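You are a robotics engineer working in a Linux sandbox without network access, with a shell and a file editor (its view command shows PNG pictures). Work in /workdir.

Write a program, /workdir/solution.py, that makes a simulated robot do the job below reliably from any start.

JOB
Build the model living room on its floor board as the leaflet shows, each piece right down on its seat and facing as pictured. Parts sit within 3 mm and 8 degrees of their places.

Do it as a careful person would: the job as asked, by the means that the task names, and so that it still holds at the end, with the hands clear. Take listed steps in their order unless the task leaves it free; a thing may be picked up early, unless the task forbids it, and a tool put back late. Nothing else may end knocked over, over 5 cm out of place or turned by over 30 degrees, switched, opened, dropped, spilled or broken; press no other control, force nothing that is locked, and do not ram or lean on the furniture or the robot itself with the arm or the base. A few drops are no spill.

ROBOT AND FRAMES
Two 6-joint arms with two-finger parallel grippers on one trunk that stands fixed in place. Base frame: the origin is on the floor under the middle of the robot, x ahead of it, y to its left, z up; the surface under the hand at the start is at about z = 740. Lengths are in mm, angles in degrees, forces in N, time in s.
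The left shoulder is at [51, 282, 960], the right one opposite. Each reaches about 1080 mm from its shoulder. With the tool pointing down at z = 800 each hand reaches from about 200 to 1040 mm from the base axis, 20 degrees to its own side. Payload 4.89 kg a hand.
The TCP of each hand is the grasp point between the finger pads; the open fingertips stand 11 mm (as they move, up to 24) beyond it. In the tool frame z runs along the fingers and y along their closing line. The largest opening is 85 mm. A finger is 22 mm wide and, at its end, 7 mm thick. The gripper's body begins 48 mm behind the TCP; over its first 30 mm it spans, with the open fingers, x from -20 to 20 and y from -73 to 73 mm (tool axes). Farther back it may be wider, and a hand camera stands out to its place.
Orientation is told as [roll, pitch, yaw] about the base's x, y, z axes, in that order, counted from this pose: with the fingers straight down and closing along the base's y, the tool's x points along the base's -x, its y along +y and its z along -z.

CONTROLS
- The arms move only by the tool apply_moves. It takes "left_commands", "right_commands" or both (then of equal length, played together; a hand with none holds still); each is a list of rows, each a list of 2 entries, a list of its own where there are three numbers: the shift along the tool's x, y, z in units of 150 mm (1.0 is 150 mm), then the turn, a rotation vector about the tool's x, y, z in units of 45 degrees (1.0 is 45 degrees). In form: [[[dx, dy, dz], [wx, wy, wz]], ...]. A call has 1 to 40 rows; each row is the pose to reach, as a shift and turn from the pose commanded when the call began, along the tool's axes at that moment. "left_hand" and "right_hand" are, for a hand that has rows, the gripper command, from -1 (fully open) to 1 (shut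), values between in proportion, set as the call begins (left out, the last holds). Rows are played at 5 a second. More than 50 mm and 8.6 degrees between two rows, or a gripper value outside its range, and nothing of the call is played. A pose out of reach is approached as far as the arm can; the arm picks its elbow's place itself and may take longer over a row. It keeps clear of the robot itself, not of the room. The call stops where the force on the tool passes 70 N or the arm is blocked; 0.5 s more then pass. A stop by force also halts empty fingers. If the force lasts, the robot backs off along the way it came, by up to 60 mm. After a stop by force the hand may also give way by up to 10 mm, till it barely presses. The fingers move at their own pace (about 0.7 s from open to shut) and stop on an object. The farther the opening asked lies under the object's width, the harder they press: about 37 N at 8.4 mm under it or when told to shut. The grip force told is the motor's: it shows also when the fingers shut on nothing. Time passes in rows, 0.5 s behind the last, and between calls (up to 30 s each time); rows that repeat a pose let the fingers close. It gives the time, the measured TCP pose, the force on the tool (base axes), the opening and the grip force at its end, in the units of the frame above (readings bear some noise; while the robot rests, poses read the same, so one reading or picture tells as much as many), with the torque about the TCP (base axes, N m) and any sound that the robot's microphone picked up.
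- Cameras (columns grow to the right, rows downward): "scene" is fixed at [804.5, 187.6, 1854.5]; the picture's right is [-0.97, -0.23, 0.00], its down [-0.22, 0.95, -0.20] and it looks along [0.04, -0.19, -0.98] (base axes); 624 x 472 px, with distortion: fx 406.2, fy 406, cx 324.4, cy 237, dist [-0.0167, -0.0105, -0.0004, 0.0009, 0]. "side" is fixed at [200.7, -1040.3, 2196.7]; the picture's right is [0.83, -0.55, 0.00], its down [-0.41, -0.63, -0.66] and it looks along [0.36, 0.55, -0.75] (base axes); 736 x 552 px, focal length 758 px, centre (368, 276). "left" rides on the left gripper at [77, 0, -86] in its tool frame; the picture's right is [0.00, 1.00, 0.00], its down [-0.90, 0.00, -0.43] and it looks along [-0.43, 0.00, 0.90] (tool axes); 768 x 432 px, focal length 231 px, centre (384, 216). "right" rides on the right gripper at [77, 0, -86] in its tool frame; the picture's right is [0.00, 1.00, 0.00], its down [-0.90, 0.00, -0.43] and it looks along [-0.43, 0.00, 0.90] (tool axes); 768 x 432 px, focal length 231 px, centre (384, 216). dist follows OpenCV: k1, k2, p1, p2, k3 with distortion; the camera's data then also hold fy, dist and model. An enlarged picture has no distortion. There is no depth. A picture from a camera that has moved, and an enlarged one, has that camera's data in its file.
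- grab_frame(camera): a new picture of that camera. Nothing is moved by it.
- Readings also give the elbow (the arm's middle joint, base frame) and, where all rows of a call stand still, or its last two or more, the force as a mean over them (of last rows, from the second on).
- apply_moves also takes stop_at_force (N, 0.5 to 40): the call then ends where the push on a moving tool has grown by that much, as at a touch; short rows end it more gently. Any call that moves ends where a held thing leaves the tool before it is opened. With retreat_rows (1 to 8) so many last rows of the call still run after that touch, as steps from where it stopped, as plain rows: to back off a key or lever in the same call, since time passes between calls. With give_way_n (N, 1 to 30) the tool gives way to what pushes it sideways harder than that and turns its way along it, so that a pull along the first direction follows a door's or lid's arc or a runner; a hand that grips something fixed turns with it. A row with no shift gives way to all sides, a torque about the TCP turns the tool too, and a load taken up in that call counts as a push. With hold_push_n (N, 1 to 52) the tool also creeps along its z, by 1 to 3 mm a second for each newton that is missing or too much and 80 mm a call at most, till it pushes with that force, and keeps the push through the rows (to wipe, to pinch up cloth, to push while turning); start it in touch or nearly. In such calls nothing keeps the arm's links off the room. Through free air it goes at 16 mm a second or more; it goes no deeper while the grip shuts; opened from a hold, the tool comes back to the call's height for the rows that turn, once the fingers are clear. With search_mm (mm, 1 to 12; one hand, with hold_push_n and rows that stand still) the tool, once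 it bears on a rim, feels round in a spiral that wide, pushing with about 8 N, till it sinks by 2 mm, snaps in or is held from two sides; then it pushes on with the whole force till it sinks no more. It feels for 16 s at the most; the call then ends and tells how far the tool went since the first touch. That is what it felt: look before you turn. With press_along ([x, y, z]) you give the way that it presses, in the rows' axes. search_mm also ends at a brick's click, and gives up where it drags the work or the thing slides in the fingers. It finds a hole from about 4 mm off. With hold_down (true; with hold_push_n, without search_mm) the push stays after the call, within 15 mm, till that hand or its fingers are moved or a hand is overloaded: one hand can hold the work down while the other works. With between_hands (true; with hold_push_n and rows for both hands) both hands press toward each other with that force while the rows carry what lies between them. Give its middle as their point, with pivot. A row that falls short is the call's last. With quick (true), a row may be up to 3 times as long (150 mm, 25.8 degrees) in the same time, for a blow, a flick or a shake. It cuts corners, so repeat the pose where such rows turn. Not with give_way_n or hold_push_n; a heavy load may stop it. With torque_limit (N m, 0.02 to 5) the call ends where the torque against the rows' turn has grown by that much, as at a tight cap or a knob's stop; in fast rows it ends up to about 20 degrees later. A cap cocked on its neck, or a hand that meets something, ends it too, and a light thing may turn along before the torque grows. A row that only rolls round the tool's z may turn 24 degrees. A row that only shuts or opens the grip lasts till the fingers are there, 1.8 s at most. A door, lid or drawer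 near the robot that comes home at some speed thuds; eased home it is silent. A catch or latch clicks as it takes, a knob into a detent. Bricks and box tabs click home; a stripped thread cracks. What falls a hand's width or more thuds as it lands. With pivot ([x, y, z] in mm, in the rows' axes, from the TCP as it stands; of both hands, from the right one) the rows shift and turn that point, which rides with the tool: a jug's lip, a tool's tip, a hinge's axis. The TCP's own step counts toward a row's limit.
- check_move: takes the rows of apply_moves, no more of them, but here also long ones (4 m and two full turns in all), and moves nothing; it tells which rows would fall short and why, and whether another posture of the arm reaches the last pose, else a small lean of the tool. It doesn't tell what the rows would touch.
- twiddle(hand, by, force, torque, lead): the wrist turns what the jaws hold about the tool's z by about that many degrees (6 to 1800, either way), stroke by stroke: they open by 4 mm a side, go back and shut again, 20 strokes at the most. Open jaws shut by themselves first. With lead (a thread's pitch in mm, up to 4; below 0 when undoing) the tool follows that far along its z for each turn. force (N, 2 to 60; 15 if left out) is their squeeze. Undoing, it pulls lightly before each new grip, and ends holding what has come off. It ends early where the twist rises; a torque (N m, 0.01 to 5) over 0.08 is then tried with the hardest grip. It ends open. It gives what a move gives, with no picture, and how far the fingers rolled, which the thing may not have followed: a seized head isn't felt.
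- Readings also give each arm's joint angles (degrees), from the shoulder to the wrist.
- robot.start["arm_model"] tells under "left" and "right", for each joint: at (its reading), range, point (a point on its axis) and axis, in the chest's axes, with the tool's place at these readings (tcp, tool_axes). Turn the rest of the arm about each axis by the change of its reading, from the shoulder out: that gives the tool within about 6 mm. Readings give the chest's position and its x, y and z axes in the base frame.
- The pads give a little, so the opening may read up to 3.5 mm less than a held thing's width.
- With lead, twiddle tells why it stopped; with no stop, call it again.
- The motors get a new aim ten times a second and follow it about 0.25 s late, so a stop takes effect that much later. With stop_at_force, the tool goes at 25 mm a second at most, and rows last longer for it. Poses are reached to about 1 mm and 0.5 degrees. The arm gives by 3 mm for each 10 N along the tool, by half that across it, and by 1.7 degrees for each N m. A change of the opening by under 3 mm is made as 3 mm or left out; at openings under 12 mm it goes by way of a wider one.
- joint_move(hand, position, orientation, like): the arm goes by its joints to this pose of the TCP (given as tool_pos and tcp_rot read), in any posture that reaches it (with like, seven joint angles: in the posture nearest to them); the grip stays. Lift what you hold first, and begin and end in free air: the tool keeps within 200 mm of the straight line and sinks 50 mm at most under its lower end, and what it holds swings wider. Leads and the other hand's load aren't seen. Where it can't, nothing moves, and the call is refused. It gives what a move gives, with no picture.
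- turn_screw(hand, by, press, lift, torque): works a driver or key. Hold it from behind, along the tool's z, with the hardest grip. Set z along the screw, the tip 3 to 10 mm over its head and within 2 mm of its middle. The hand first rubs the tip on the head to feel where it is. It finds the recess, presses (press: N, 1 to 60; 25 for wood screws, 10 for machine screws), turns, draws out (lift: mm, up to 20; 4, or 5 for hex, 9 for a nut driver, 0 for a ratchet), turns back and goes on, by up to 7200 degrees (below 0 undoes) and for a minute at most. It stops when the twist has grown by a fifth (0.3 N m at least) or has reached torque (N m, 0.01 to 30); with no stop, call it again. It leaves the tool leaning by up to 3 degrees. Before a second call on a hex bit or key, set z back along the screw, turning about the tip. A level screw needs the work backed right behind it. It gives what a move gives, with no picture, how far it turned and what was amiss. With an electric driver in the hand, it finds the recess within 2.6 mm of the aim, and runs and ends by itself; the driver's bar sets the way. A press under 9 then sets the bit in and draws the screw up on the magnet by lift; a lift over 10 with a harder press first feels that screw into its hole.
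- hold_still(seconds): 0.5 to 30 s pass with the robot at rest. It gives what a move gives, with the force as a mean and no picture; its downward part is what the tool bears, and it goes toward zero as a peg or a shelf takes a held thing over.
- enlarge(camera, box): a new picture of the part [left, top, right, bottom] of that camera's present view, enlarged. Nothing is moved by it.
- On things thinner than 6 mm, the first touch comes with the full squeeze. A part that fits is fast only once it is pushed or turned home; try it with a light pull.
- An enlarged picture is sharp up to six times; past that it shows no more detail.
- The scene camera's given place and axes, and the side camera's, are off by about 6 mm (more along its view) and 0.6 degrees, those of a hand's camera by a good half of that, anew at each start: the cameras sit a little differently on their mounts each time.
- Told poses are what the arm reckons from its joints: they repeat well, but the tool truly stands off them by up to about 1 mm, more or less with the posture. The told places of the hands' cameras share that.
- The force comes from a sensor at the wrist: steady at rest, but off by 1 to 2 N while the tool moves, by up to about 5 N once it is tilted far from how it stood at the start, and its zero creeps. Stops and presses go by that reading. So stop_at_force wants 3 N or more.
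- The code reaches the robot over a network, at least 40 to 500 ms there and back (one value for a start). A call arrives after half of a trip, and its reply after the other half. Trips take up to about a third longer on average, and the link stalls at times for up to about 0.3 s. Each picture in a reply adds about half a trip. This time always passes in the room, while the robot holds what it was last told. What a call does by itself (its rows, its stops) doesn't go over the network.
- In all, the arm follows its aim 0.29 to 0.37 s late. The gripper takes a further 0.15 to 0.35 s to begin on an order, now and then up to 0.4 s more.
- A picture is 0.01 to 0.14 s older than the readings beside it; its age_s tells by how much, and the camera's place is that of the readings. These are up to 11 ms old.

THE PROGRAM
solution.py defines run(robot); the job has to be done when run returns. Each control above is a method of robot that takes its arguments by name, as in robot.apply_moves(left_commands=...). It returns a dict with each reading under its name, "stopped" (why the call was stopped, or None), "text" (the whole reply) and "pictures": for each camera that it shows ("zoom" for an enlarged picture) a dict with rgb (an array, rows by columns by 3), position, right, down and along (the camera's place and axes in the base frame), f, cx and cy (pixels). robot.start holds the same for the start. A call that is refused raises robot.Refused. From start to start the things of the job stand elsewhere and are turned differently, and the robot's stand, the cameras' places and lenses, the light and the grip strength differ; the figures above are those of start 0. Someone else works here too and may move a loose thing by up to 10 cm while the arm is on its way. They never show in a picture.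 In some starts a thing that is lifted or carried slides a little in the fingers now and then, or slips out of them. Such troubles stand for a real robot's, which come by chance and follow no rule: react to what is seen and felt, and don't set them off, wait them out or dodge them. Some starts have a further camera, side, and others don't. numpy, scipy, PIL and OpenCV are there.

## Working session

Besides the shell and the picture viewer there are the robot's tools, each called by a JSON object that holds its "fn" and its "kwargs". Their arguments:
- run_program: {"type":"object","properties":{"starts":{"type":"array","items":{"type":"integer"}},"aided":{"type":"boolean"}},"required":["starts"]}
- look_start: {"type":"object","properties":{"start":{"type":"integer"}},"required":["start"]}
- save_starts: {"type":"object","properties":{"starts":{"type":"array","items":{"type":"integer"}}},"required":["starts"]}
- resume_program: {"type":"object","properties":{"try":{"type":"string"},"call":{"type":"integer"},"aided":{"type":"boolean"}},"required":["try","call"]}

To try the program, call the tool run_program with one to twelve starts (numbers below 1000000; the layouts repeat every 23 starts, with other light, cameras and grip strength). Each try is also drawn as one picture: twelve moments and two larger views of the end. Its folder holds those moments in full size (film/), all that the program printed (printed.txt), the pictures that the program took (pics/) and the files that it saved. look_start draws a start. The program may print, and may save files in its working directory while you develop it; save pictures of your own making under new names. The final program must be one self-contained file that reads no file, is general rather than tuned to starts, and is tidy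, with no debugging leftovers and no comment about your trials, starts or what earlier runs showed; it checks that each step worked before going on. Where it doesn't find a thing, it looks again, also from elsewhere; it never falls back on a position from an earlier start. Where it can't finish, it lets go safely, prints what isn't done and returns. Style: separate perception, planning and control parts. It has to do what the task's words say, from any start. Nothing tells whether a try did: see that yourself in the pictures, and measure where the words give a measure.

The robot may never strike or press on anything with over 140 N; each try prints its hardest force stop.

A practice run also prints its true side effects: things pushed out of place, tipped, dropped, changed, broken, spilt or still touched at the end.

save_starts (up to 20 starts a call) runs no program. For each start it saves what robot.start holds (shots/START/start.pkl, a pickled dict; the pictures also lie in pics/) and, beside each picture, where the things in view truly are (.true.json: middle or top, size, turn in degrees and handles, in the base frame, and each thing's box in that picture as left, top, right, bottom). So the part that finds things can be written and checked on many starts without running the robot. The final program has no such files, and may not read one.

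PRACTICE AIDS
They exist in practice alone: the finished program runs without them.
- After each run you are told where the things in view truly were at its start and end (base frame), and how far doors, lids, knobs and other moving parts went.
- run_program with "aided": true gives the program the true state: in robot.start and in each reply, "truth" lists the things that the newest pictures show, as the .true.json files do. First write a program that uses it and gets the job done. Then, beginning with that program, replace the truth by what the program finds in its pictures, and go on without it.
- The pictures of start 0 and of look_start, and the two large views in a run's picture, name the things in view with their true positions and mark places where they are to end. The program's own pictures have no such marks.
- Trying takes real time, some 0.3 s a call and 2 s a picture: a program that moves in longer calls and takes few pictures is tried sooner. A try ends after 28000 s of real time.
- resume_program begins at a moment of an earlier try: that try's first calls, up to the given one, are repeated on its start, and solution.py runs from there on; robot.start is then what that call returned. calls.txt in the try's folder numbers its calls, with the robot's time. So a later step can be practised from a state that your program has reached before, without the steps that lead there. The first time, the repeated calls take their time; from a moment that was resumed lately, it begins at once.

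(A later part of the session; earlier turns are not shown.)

```bash
cd /workdir && cp -r src tmp/src_021 && cat src/p1_geometry.py src/p2_kit.py src/p3_robot.py
```

```text
"""Builds the model living room on its floor board.

Sections: geometry, the kit, the robot's model, perception, planning, control, the job.
Lengths are in mm and angles in degrees; poses are 4 x 4 matrices in the base frame.
"""
import contextlib
import copy
import functools
import itertools
from collections import namedtuple

import cv2
import numpy as np
from scipy.optimize import least_squares
from scipy.spatial import ConvexHull
from scipy.spatial.transform import Rotation

# ======================================================================================
# Geometry
# ======================================================================================

X, Y, Z = np.eye(3)


def unit(v):
    v = np.asarray(v, float)
    return v / np.maximum(np.linalg.norm(v, axis=-1, keepdims=True), 1e-12)


def pose(position=(0, 0, 0), axes=np.eye(3)):
    out = np.eye(4)
    out[:3, :3], out[:3, 3] = axes, position
    return out


def shift(x=0.0, y=0.0, z=0.0):
    return pose((x, y, z))


def motion(twist, about=(0, 0, 0)):
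    """The motion made of a shift twist[:3] and a rotation vector twist[3:] about a point."""
    axes = Rotation.from_rotvec(twist[3:], degrees=True).as_matrix()
    return pose(np.add(twist[:3], about) - axes @ about, axes)


def turn(axis, angle, about=(0, 0, 0)):
    return motion(np.r_[0, 0, 0, unit(axis) * angle], about)


def inverse(frame):
    return pose(-frame[:3, :3].T @ frame[:3, 3], frame[:3, :3].T)


def apply(frame, points):
    return np.asarray(points, float) @ frame[:3, :3].T + frame[:3, 3]


def distance(a, b):
    return np.linalg.norm((b - a)[:3, 3])


def turn_between(a, b):
    """The rotation vector, in base axes, that takes pose a to pose b."""
    return Rotation.from_matrix(b[:3, :3] @ a[:3, :3].T).as_rotvec(degrees=True)


def angle_between(a, b):
    cosine = (np.sum(a[:3, :3] * b[:3, :3]) - 1) / 2
    return np.degrees(np.arccos(np.clip(cosine, -1, 1)))


def swing(start, end, about=(0, 0, 0)):
    """The least rotation that takes one direction to another."""
    start, end = unit(start), unit(end)
    axis = np.cross(start, end)
    if np.linalg.norm(axis) < 1e-6:
        axis = np.cross(start, X if abs(start[0]) < 0.9 else Y)
    return turn(axis, np.degrees(np.arccos(np.clip(start @ end, -1, 1))), about)


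def heading(vector):
    return np.degrees(np.arctan2(vector[1], vector[0]))


def upright(frame):
    return frame[2, 2] > 0.9


def level(resting, frame):
    """The frame's place and heading, with the height and lean of a resting pose."""
    angle = turn_between(resting, frame)[2]
    return pose((frame - resting)[:3, 3] * [1, 1, 0]) @ turn(Z, angle, resting[:3, 3]) @ resting


def between(a, b, share):
    return motion(share * np.r_[b[:3, 3] - a[:3, 3], turn_between(a, b)], a[:3, 3]) @ a


def line(a, b, step, step_angle):
    """Evenly spaced poses from a (left out) to b."""
    count = int(np.ceil(max(distance(a, b) / step, angle_between(a, b) / step_angle, 1)))
    return [between(a, b, k / count) for k in range(1, count + 1)]


class Solid:
    """A convex body, given by its corners, with a paint name."""

    def __init__(self, corners, paint=None):
        hull = ConvexHull(corners)
        self.paint, self.volume = paint, hull.volume
        self.corners = hull.points[hull.vertices]
        self.triangles, self.normals = hull.points[hull.simplices], hull.equations[:, :3]
        self.planes = np.unique(np.round(hull.equations, 5) + 0.0, axis=0)
        face, corner = np.nonzero(hull.neighbors > np.arange(len(self.normals))[:, None])
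        sides = self.normals[np.c_[face, hull.neighbors[face, corner]]]
        ends = self.triangles[face[:, None], (corner[:, None] + [1, 2]) % 3]
        real = np.sum(sides[:, 0] * sides[:, 1], axis=1) < 0.99999
        self.edges, self.edge_sides = ends[real], sides[real]
        self.middle = (self.corners.min(0) + self.corners.max(0)) / 2
        self.radius = np.linalg.norm(self.corners - self.middle, axis=1).max()

    def distance(self, points):
        """About how far the points lie outside (below zero: inside)."""
        return (points @ self.planes[:, :3].T + self.planes[:, 3]).max(axis=-1)

    def hides(self, eye, points, grown=-0.05):
        """Which points the body, grown by a margin, hides from the eye."""
        rays = points - eye
        hidden = np.zeros(len(points), bool)
        miss = np.linalg.norm(np.cross(unit(rays), self.middle - eye), axis=1)
        near = miss < self.radius + 2 * abs(grown)
        if near.any():
            height = self.planes[:, :3] @ eye + self.planes[:, 3] - grown
            rate = rays[near] @ self.planes[:, :3].T + 1e-12
            crossing = -height / rate
            enters = np.where(rate < 0, crossing, 0).max(axis=1, initial=0)
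            leaves = np.where(rate > 0, crossing, 1).min(axis=1, initial=1)
            hidden[near] = enters < leaves
        return hidden

    def surface(self, spacing):
        """Points spread evenly over the faces, and their normals."""
        a, b, c = self.triangles.transpose(1, 0, 2)
        area = np.cumsum(np.linalg.norm(np.cross(b - a, c - a), axis=1) / 2)
        index = np.arange(max(4, int(area[-1] / spacing ** 2))) + 0.5
        face = np.searchsorted(area, index / len(index) * area[-1])
        share = index[:, None] * [0.7548777, 0.5698403] % 1
        share = np.where(share.sum(axis=1, keepdims=True) > 1, 1 - share, share)
        points = a[face] + share[:, :1] * (b - a)[face] + share[:, 1:] * (c - a)[face]
        return points, self.normals[face]

    def cloud(self, spacing):
        """Points on the faces, edges and corners, for clearance checks."""
        points = np.vstack([self.corners, along_edges(self.edges, spacing)[0],
                            self.surface(1.5 * spacing)[0]])
        return points[np.unique(np.round(2 * points / spacing), axis=0, return_index=True)[1]]


def box_symmetries(solid):
    """The turns, the null turn first, that about take the box round a solid into itself."""
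    size = np.ptp(solid.corners, axis=0)
    return [pose(solid.middle, axes) @ pose(-solid.middle)
            for axes in sorted(Rotation.create_group("O").as_matrix(), key=np.trace, reverse=True)
            if np.abs(np.abs(axes) @ size - size).max() < 4]


def along_edges(edges, spacing):
    """Evenly spaced points on a set of line segments, and the directions there."""
    run = edges[:, 1] - edges[:, 0]
    length = np.linalg.norm(run, axis=1)
    total = np.cumsum(length)
    at = np.arange(spacing / 2, length.sum() - 1e-6, spacing)
    edge = np.searchsorted(total, at)
    direction = run[edge] / length[edge, None]
    return edges[edge, 1] - direction * (total[edge] - at)[:, None], direction


def block(xs, ys, zs, paint=None, rounding=0.0):
    """A box over three ranges (a single number: a width about zero), maybe with round edges."""
    spans = np.array([(-s / 2, s / 2) if np.isscalar(s) else sorted(s) for s in (xs, ys, zs)])
    corners = np.array(list(itertools.product(*(spans + [rounding, -rounding]))))
    if rounding:
        ball = unit([d for d in itertools.product((-1, -0.4, 0, 0.4, 1), repeat=3)
                     if np.abs(d).max() == 1 and (0 in d or np.abs(d).min() == 1)])
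        corners = (corners[:, None] + rounding * ball).reshape(-1, 3)
    return Solid(corners, paint)


def lathe(profile, paint=None, at=np.eye(4), sides=32):
    """A turned body with the (radius, height) profile, placed at a pose."""
    angles = np.arange(sides) * 2 * np.pi / sides
    rings = [(r * np.cos(a), r * np.sin(a), z) for r, z in profile for a in angles]
    return Solid(apply(at, rings), paint)


def rod(start, end, radius, paint=None, sides=12):
    run = np.subtract(end, start)
    profile = [(radius, 0), (radius, np.linalg.norm(run))]
    return lathe(profile, paint, pose(start) @ swing(Z, run), sides)



# ======================================================================================
# The kit and its leaflet
# ======================================================================================

class Paint(namedtuple("Paint", "hue hue_play strength brightness")):
    """A colour as ranges of hue, strength and brightness, all taken against the table's grey."""

    def likeness(self, bright, red, yellow):
        cos, sin = float(np.cos(np.radians(self.hue))), float(np.sin(np.radians(self.hue)))
        along, aside = red * cos + yellow * sin, np.abs(yellow * cos - red * sin)
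        aside = np.maximum(aside - np.abs(along) * float(np.radians(self.hue_play)) - 0.02, 0)
        tint = aside ** 2 + (along - np.clip(along, *self.strength)) ** 2
        light = np.log(bright / np.clip(bright, *self.brightness))
        return 1 / (1 + tint / 0.04 ** 2 + (light / 0.12) ** 2)


PAINTS = {
    "yellow": Paint(76, 4, (0.55, 1.1), (60, 230)),
    "button": Paint(75, 4, (0.55, 1.1), (30, 200)),
    "brass": Paint(63, 4, (0.5, 1.1), (45, 210)),
    "beech": Paint(61, 7, (0.3, 0.62), (50, 260)),
    "oak": Paint(48, 5, (0.18, 0.34), (100, 230)),
    "rug": Paint(52, 10, (0.06, 0.15), (125, 280)),
    "cream": Paint(65, 6, (0.13, 0.26), (95, 300)),
    "walnut": Paint(45, 3, (0.33, 0.62), (40, 125)),
    "leather": Paint(42, 3, (0.5, 1.0), (35, 130)),
    "clay": Paint(39, 3, (0.5, 0.95), (55, 165)),
    "leaf": Paint(148, 7, (0.28, 0.65), (45, 140)),
    "dark green": Paint(181, 10, (0.12, 0.34), (35, 100)),
    "mint": Paint(188, 14, (0.07, 0.15), (115, 280)),
    "teal": Paint(214, 5, (0.38, 0.8), (50, 160)),
    "glass": Paint(251, 12, (0.03, 0.25), (90, 300)),
    "charcoal": Paint(-22, 22, (0.055, 0.13), (35, 85)),
    "soot": Paint(0, 50, (0.0, 0.15), (10, 55)),
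    "grey": Paint(-40, 35, (0.01, 0.07), (118, 215)),
    "white": Paint(50, 25, (0.01, 0.11), (135, 400)),
}


class Mark(Solid):
    """A patch on a part that is darker or lighter than the rest, and the way that it faces."""

    def __init__(self, solid, normal):
        super().__init__(solid.corners, solid.paint)
        self.normal, self.contrast = normal, 1 if solid.paint in ("white", "brass") else -1
        self.border = self.edges[(self.edge_sides @ normal > 0.99).any(axis=1)]

    def faces(self, eye):
        return unit(eye - self.middle) @ self.normal > 0.25


class Part:
    """A rigid thing. Its origin is the middle of its underside and its front is toward -y.

    It is gripped at its clamp (else its first solid), across one of the axes ("o": any level
    one); once it has fallen over, also at the (solid, axes) of its spare clamps. marks tell its
    front and underside; turns is how many ways round it looks the same (0: it is round); twins
    are the turns after which its outline, at least, is much the same.
    """

    def __init__(self, name, solids, axes="", marks=(), turns=1, shapeless=(), clamp=None,
                 spare_clamps=()):
        self.name, self.turns, self.marks = name, turns, list(marks)
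        self.solids = [*solids, *shapeless]
        self.clamps = [(clamp or solids[0], axes), *spare_clamps]
        self.front = [mark for mark in marks if mark.normal @ Y < 0]
        self.socket = next((mark for mark in marks if mark.normal @ Z < 0), None)
        self.edges = np.vstack([solid.edges for solid in solids])
        self.edge_sides = np.vstack([solid.edge_sides for solid in solids])
        self.sharp = np.vecdot(self.edge_sides[:, 0], self.edge_sides[:, 1]) < 0.5
        self.hull = Solid(np.vstack([solid.corners for solid in self.solids]))
        self.middle, self.radius = self.hull.middle, self.hull.radius
        self.size = np.ptp(self.hull.corners, axis=0)
        if turns == 1:
            self.twins = box_symmetries(solids[0] if marks else self.hull)
        else:
            self.twins = [np.eye(4), turn(X, 180, self.middle)][:2 if marks else 1]
        self.core = max(self.solids, key=lambda solid: solid.volume).middle
        self.volume = sum(solid.volume for solid in self.solids)
        self.balance = sum(solid.volume * solid.middle for solid in self.solids) / self.volume
        spacing = np.clip(self.radius / 20, 4, 12)
        self.cloud = np.vstack([solid.cloud(min(spacing, solid.radius / 4))
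                                for solid in self.solids])
        skins = [(*solid.surface(self.radius / 14), solid.paint) for solid in self.solids + self.marks]
        self.skin, self.skin_normals = (np.vstack([skin[k] for skin in skins]) for k in (0, 1))
        self.skin_paints = np.concatenate([[skin[2]] * len(skin[0]) for skin in skins])
        self.paints = [paint for paint in PAINTS if np.mean(self.skin_paints == paint) > 0.1]

    def shows(self, eye, points):
        """Which of its own points the part neither hides nor has in a joint."""
        hidden, touching = np.zeros(len(points), bool), 0
        for solid in self.solids + self.marks:
            if solid.radius > 5:
                hidden |= solid.hides(eye, points)
            if solid.volume > 1500:
                touching = touching + (solid.distance(points) < 0.12)
        return ~hidden & (touching < 2)

    def outline(self, eye, spacing):
        """Points on the contours and creases that show from the eye, and their directions."""
        facing = np.einsum("esk,ek->es", self.edge_sides, eye - self.edges[:, 0]) > 0
        drawn = (facing[:, 0] != facing[:, 1]) | (facing[:, 0] & self.sharp)
        borders = [mark.border for mark in self.marks if mark.faces(eye)]
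        points, directions = along_edges(np.vstack([self.edges[drawn], *borders]), spacing)
        shown = self.shows(eye, points)
        return points[shown], directions[shown]

    def spins(self, frame):
        """Whether, in this pose, a turn about the vertical makes no difference."""
        return self.turns == 0 and abs(frame[2, 2]) > 0.9

    def rests(self):
        """The poses in which it can lie on the plane z = 0, the upright one first."""
        found = {}
        for *normal, offset in sorted(map(tuple, self.hull.planes), key=lambda plane: plane[2]):
            rest = shift(z=-offset) @ swing(normal, -Z)
            balance = apply(rest, self.balance)
            around = balance * [1, 1, 0] + 0.06 * balance[2] * np.array([X, -X, Y, -Y])
            if self.hull.distance(apply(inverse(rest), around)).max() < 0.02:
                side = {1: normal[:2], 2: np.abs(normal[:2])}.get(self.turns, ())
                centred = pose(apply(rest, self.middle) * [-1, -1, 0]) @ rest
                found.setdefault(tuple(np.round(4 * np.r_[side, normal[2]])), centred)
        return list(found.values())

    def tiptoes(self):
        """Poses in which it leans on the plane z = 0 and from which it falls back on its feet."""
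        foot = np.abs(self.hull.corners[self.hull.corners[:, 2] < 1]).max(axis=0)
        leans = 0.85 * np.degrees(np.arctan2(foot, self.balance[2]))
        frames = [turn(axis, side * lean, side * foot)
                  for axis, lean in zip((Y, -X), leans) for side in (1, -1)]
        return [shift(z=-apply(frame, self.hull.corners)[:, 2].min()) @ frame for frame in frames]

    def lies_level(self, frame):
        """Whether, in this pose, one of its sides is flat on something level."""
        return (self.hull.planes[:, :3] @ frame[2, :3]).min() < -0.99998

    def likes(self, frame, step=30):
        """The poses in which it looks as it does in this one."""
        count = self.turns or 360 // step
        return [frame @ turn(Z, 360 * k / count) for k in range(count)]


def tenon(x, y, width, depth, height, foot=0.0):
    shaft = block(width, depth, (0, 0.6 * height)).corners
    top = block(width - 2.8, depth - 2.8, (0, height)).corners
    return Solid(np.vstack([shaft, top]) + (x, y, foot), "beech")


def peg(x, y):
    return lathe([(3.8, 0), (3.8, 2.9), (2.4, 6)], "beech", shift(x, y), 16)


def legs(x, y, radius, height, paint):
    return [lathe([(1.5, 0), (radius, 4), (radius, height)], paint, shift(a, b), 12)
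            for a in (-x, x) for b in (-y, y)]


def patch(xs, y, zs, paint):
    return Mark(block(xs, (y - 0.2, y), zs, paint), -Y)


def dot(centre, normal, radius, paint):
    return Mark(rod(centre, centre + 0.15 * normal, radius, paint), normal)


def socket(width, depth, paint):
    return Mark(block(width, depth, (-0.15, 0), paint), -Z)


def bolster(start, end):
    length = np.linalg.norm(np.subtract(end, start))
    profile = [(5.1, 0), (6.86, 1.8), (6.86, length - 1.8), (5.1, length)]
    return lathe(profile, "leather", pose(start) @ swing(Z, np.subtract(end, start)), 24)


SOFA_DECK = 32.0
SOFA_BASE = Part("sofa base", [
    block(154, 58, (21.2, SOFA_DECK), "yellow", 2.5), *legs(60, 18, 2.9, 22, "beech"),
    *(tenon(x, -7.5, 24, 16, 6.3, SOFA_DECK) for x in (-30.3, 30.3)),
    *(tenon(x, 0, 6, 24, 6.3, SOFA_DECK) for x in (-69.2, 69.2)),
    tenon(0, 21.9, 50, 6, 6.3, SOFA_DECK)], "yz")
CUSHION = Part("seat cushion", [block(59, 42, (0, 12.9), "yellow", 3.3)], "xyz",
               [socket(24.6, 16.6, "button")], turns=2)
SOFA_ARM = Part("sofa arm", [block(15, 58, (0, 25.8), "yellow", 3.7)], "xyz",
                [socket(6.6, 24.6, "button")], turns=2)
SOFA_BACK = Part("sofa back", [block(120.2, 14, (0, 41.7), "yellow", 3.2)], "yz", [
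    *(dot((x, -7, z), -Y, 1.5, "button") for x in range(-48, 49, 12) for z in (21, 31)),
    socket(50.6, 6.6, "button")])
COFFEE_TABLE = Part("coffee table", [
    block(100, 52, (34, 40), "mint", 1.0), *legs(40, 18, 2.6, 35, "grey"),
    *(rod((-40, y, 32), (40, y, 32), 2, "grey") for y in (-18, 18))], "yz", turns=2,
    spare_clamps=[(block((x - 1, x + 1), 41.2, (4, 34)), "y") for x in (-40, 40)])
POUFFE = Part("pouffe", [lathe([(18.4, 0), (20, 1.5), (20, 25.6), (15.9, 30.7)], "teal")], "o",
              [dot(0 * Z, -Z, 4.1, "teal")], turns=0)
SIDE_TABLE = Part("side table", [
    lathe([(20, 37.8), (20, 44.9)], "walnut"), lathe([(4.65, 8.9), (4.65, 37.8)], "walnut"),
    lathe([(14, 0), (14, 8.9)], "walnut")], "o", turns=0,
    spare_clamps=[(lathe([(14, 0), (14, 8.9)]), "o")])
TRUNK = Part("trunk", [block(49.7, 29.7, (0, 30.3), "dark green")], "xyz",
             [patch(5.7, -14.85, (12.5, 23.3), "brass"), socket(20.4, 10.4, "dark green")])
SIDEBOARD = Part("sideboard", [block(107.8, 31.8, (0, 69.6), "charcoal")], "yz", [
    *(patch((-49.9, 0.1), -16.2, (z - 1.2, z + 1.2), "white") for z in (19.4, 34.8, 50.2)),
    *(patch((x - 1, x + 1), -16.2, (37.3, 53.5), "white") for x in (23.3, 31.1)),
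    socket(36, 12, "charcoal")])
ARMCHAIR = Part("armchair", [
    *(bolster((x, -26.25, 45.75), (x, 25.4, 45.75)) for x in (-21.15, 21.15)),
    bolster((-25.9, 20.85, 45.75), (25.9, 20.85, 45.75)),
    *(block((16 * side, 25.9 * side), (-25.1, 27.2), (18, 45.75), "leather") for side in (-1, 1)),
    block(51.8, (17.4, 27.2), (18, 45.75), "leather"),
    block(31, (-24.5, 20), (17, 31), "leather", 3.0),
    block(51.8, (-26.25, 27.3), (0, 20.8), "leather", 2.5)], "x",
    clamp=block(56, 48, (42.7, 48.7)),
    spare_clamps=[(block(51.8, (-26.25, 27.3), (2, 19)), "xy"),
                  *((block((x - 3, x + 3), 48, (0, 52.6)), "z") for x in (-21.15, 21.15))])
TREE = Part("tree", [
    lathe([(11, 0), (14, 25.9)], "clay"), rod((0, 0, 25.9), (0, 0, 36), 2, "walnut")], "o",
    turns=0, clamp=lathe([(14, 21), (14, 27)]),
    shapeless=[lathe([(6, 38), (11, 44), (11, 57), (5, 63.5)], "leaf", sides=12)])
LAMP_STAND = Part("lamp stand", [
    lathe([(6.5, 71.9), (6.5, 88)], "brass"), lathe([(17, 0), (17, 9.1)], "brass"),
    lathe([(3.45, 88), (3.45, 94), (2, 97)], "brass", sides=16),
    *(rod(apply(turn(Z, a), (0, 13.2, 8.1)), apply(turn(Z, a), (0, 3.2, 72.9)), 1.5, "brass")
      for a in (0, 120, 240))], "o", turns=3, spare_clamps=[(lathe([(17, 0), (17, 9.1)]), "o")])
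LAMP_SHADE = Part("lamp shade", [lathe([(18, 0), (16, 24)], "cream")], "o",
                  [dot(0 * Z, -Z, 3.8, "cream")], turns=0, clamp=lathe([(17.4, 5), (17.4, 24)]))
WINDOW_WALL = Part("window wall", [block(212, 20, (0, 114.6), "white")], "y", [
    *(patch((x - 19, x + 19), -10, zs, "glass")
      for x in (-63.9, -21.3, 21.3, 63.9) for zs in ((12.3, 36.4), (39.3, 103.5))),
    socket(60, 8, "white")])
FIREPLACE_WALL = Part("fireplace wall", [
    block(131.8, 19.7, (0, 114.6), "grey"), block(93.9, (-16.6, -9.85), (83.8, 88.6), "white")],
    "y", [patch(87.5, -9.85, (0, 83.8), "white"), patch(59, -9.95, (0, 66.9), "soot"),
          socket(40, 8, "grey")])

WALLS = (WINDOW_WALL, FIREPLACE_WALL)
FRAIL = (LAMP_SHADE,)

BOARD_HEIGHT = 19.6
HOLES = np.array([(x, y, BOARD_HEIGHT) for xs, ys in (((-86, -50), (5, 85)), ((12, 48), (-15, 105)))
                  for x in xs for y in ys])
BOARD_STUDS = [peg(-70, 145), peg(55, 153), peg(45, -72), peg(55, -150),
               tenon(-35, -75, 17.2, 17.2, 7.2), tenon(-108, -65, 9.8, 19.8, 6.1),
               tenon(-60, -157, 35.4, 11.4, 7.6), tenon(115, 69, 7.3, 59.3, 10),
               tenon(115, -108, 7.3, 39.2, 10)]
BOARD = Part("floor board", [
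    block(260.2, 360.3, (0, BOARD_HEIGHT), "oak"),
    *(Solid(stud.corners + BOARD_HEIGHT * Z, "beech") for stud in BOARD_STUDS)], marks=[
    Mark(block((-126.2, 26.2), (-111.9, 167.8), (BOARD_HEIGHT, BOARD_HEIGHT + 0.12), "rug"), Z),
    *(dot(hole, Z, 3.1, "soot") for hole in HOLES)])
LEAFLET_PLANE = turn(X, -30)
LEAFLET = Part("leaflet", [
    Solid(apply(LEAFLET_PLANE, block(424, (0, 3), (z, z + 38)).corners), "white")
    for z in range(3, 300, 38)])

Seat = namedtuple("Seat", "part on pose")


def on_board(part, x, y, facing=-90, sunk=0.0):
    return Seat(part, BOARD, shift(x, y, BOARD_HEIGHT - sunk) @ turn(Z, facing))


def on_sofa(part, x, y):
    return Seat(part, SOFA_BASE, shift(x, y, SOFA_DECK))


# The leaflet's steps after the first, which is the board itself.
STEPS = [
    [on_board(POUFFE, -70, 145), on_board(COFFEE_TABLE, -68, 45, sunk=4.7),
     on_board(SOFA_BASE, 30, 45, sunk=4.7)],
    [on_sofa(CUSHION, 30.3, -7.5), on_sofa(CUSHION, -30.3, -7.5),
     on_sofa(SOFA_ARM, 69.2, 0), on_sofa(SOFA_ARM, -69.2, 0)],
    [on_board(TRUNK, -108, -65), on_board(SIDE_TABLE, 45, -72), on_sofa(SOFA_BACK, 0, 21.9)],
    [on_board(LAMP_STAND, 55, 153), on_board(SIDEBOARD, -60, -157, 180),
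     on_board(TREE, 55, -150), on_board(ARMCHAIR, -35, -75, 180)],
    [on_board(FIREPLACE_WALL, 115, -108), on_board(WINDOW_WALL, 115, 69),
     Seat(LAMP_SHADE, LAMP_STAND, shift(z=88))],
]

# ======================================================================================
# The robot's model
# ======================================================================================

HANDS = {"left": 1.0, "right": -1.0}
TOOL_DOWN = pose(axes=np.diag([-1.0, 1.0, -1.0]))
CAMERA_MOUNT = shift(76.85, 0, -85.8) @ turn(Y, -25.5) @ turn(Z, 90)
FULL_GAP = 85.0
UPPER_ARM, FOREARM, WRIST_OFFSET, WRIST_LINK, TOOL_LENGTH = 425.0, 392.0, 134.0, 100.0, 242.0
JOINT_RANGE = np.array([(-60, 60), (-60, 108), (0, 155), (-60, 267), (14, 166), (-172, 172)])

Posture = namedtuple("Posture", "joints slack links")


def shoulder(hand):
    return np.array([60.0, 420.0 * HANDS[hand], 960.0])


def from_shoulders(points):
    return np.array([np.linalg.norm((points - shoulder(hand))[:, :2], axis=1) for hand in HANDS])


def nearer_hand(point):
    return "left" if point[1] > 0 else "right"


def solve_arm(hand, tools):
    """Inverse kinematics, elbow up, for one tool pose or an array of them.

    slack is how much farther the arm could stretch; links are points from elbow to wrist.
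    """
    side = HANDS[hand]
    tool_x, tool_z = tools[..., :3, 0], tools[..., :3, 2]
    wrist = tools[..., :3, 3] - TOOL_LENGTH * tool_z - shoulder(hand)
    radius = np.maximum(np.hypot(wrist[..., 0], wrist[..., 1]), WRIST_OFFSET)
    pan = np.arctan2(wrist[..., 1], wrist[..., 0]) + np.arcsin(side * WRIST_OFFSET / radius)
    ahead = np.stack([np.cos(pan), np.sin(pan), 0 * pan], axis=-1)
    across = np.cross(Z, ahead)
    link = unit(np.cross(tool_z, across))
    end = wrist - WRIST_LINK * link
    out, up = np.vecdot(end, ahead), end[..., 2]
    span = np.hypot(out, up)
    elbow = np.arccos(np.clip(
        (span ** 2 - UPPER_ARM ** 2 - FOREARM ** 2) / (2 * UPPER_ARM * FOREARM), -1, 1))
    lift = np.arctan2(out, up) - np.arctan2(FOREARM * np.sin(elbow),
                                            UPPER_ARM + FOREARM * np.cos(elbow))
    joints = [-side * pan, lift, elbow,
              lift + elbow + np.arctan2(link[..., 2], np.vecdot(link, ahead)),
              np.pi / 2 + side * np.arcsin(np.clip(np.vecdot(tool_z, across), -1, 1)),
              -side * np.arctan2(np.vecdot(np.cross(tool_x, link), tool_z),
                                 -np.vecdot(link, tool_x))]
    bend = UPPER_ARM * (np.sin(lift)[..., None] * ahead + np.cos(lift)[..., None] * Z)
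    links = np.stack([bend, end + side * WRIST_OFFSET * across, end, wrist], axis=-2)
    return Posture(np.degrees(np.stack(joints, axis=-1)), UPPER_ARM + FOREARM - span,
                   links + shoulder(hand))


def tool_at(hand, joints):
    """Forward kinematics."""
    side = HANDS[hand]
    pan, lift, elbow, pitch, bend, roll = joints
    return (pose(shoulder(hand)) @ turn(Z, -side * pan) @ turn(Y, lift) @ shift(z=UPPER_ARM)
            @ turn(Y, elbow) @ shift(0, -side * WRIST_OFFSET, FOREARM) @ turn(Y, -pitch)
            @ shift(WRIST_LINK) @ turn(X, side * (bend - 90)) @ TOOL_DOWN
            @ turn(Z, -side * roll) @ shift(z=TOOL_LENGTH))


def in_reach(posture, slack=0.8):
    inside = (posture.joints >= JOINT_RANGE[:, 0]) & (posture.joints <= JOINT_RANGE[:, 1])
    return inside.all(axis=-1) & (posture.slack >= slack)


def fingertip(gap):
    """How far the fingertips stand beyond the TCP: they swing on a parallelogram."""
    return np.sqrt(57.15 ** 2 - (gap / 2 - 5) ** 2) - 32.5


def hand_boxes(gap, wider=None):
    """The hand as boxes (low, high) in the tool frame, swept from one opening to a wider one."""
    wider = gap if wider is None else wider
    inner, outer, tip, back = gap / 2, wider / 2, fingertip(gap), fingertip(wider)
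    finger = np.array([[(-11, inner, back - 40), (11, outer + 7, tip)],
                       [(-8, inner + 7, back - 40), (8, outer + 14, tip - 7)],
                       [(-18, inner + 2, back - 60), (18, outer + 32, tip - 39)],
                       [(-20, inner / 2, -95), (20, 70, tip - 58)]])
    other = finger[:, ::-1] * [-1, -1, 1]
    other[..., 2] = finger[..., 2]
    body = [[(-20, -38, -95), (20, 38, -63)], [(-40, -40, -292), (40, 40, -93)],
            [(-58, -18, -126), (-20, 18, -82)], [(35, -6, -128), (70, 6, -100)],
            [(62, -16, -120), (101, 16, -80)]]
    return np.concatenate([finger, other, body])


@functools.cache
def hand_solids(gap):
    """The fingers and the palm in the tool frame, as the hand's own camera sees them."""
    tip, solids = fingertip(gap), [block(42, 76, (-95, -63))]
    for side in (-1, 1):
        face = side * gap / 2
        knuckle, heel = (face + side * 8.2, tip - 45), (face + side * 26, tip - 51)
        solids += [block(22, (face, face + side * 7), (tip - 38, tip)),
                   block(15, (face + side * 6, face + side * 14), (tip - 42, tip - 6))]
        for ends, width in (((knuckle, (side * 13.2, -77)), 19.5), ((knuckle, heel), 11),
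                            ((heel, (side * 61, tip - 94)), 15)):
            pins = [rod((-width, y, z), (width, y, z), 6.5).corners for y, z in ends]
            solids.append(Solid(np.vstack(pins)))
    return solids



OPEN_PADS = Part("finger pads", [block(22, (side * a, side * b), (-26.5, 11))
                                 for side in (-1, 1) for a, b in ((42.7, 44.25), (44.25, 49.35))])
```

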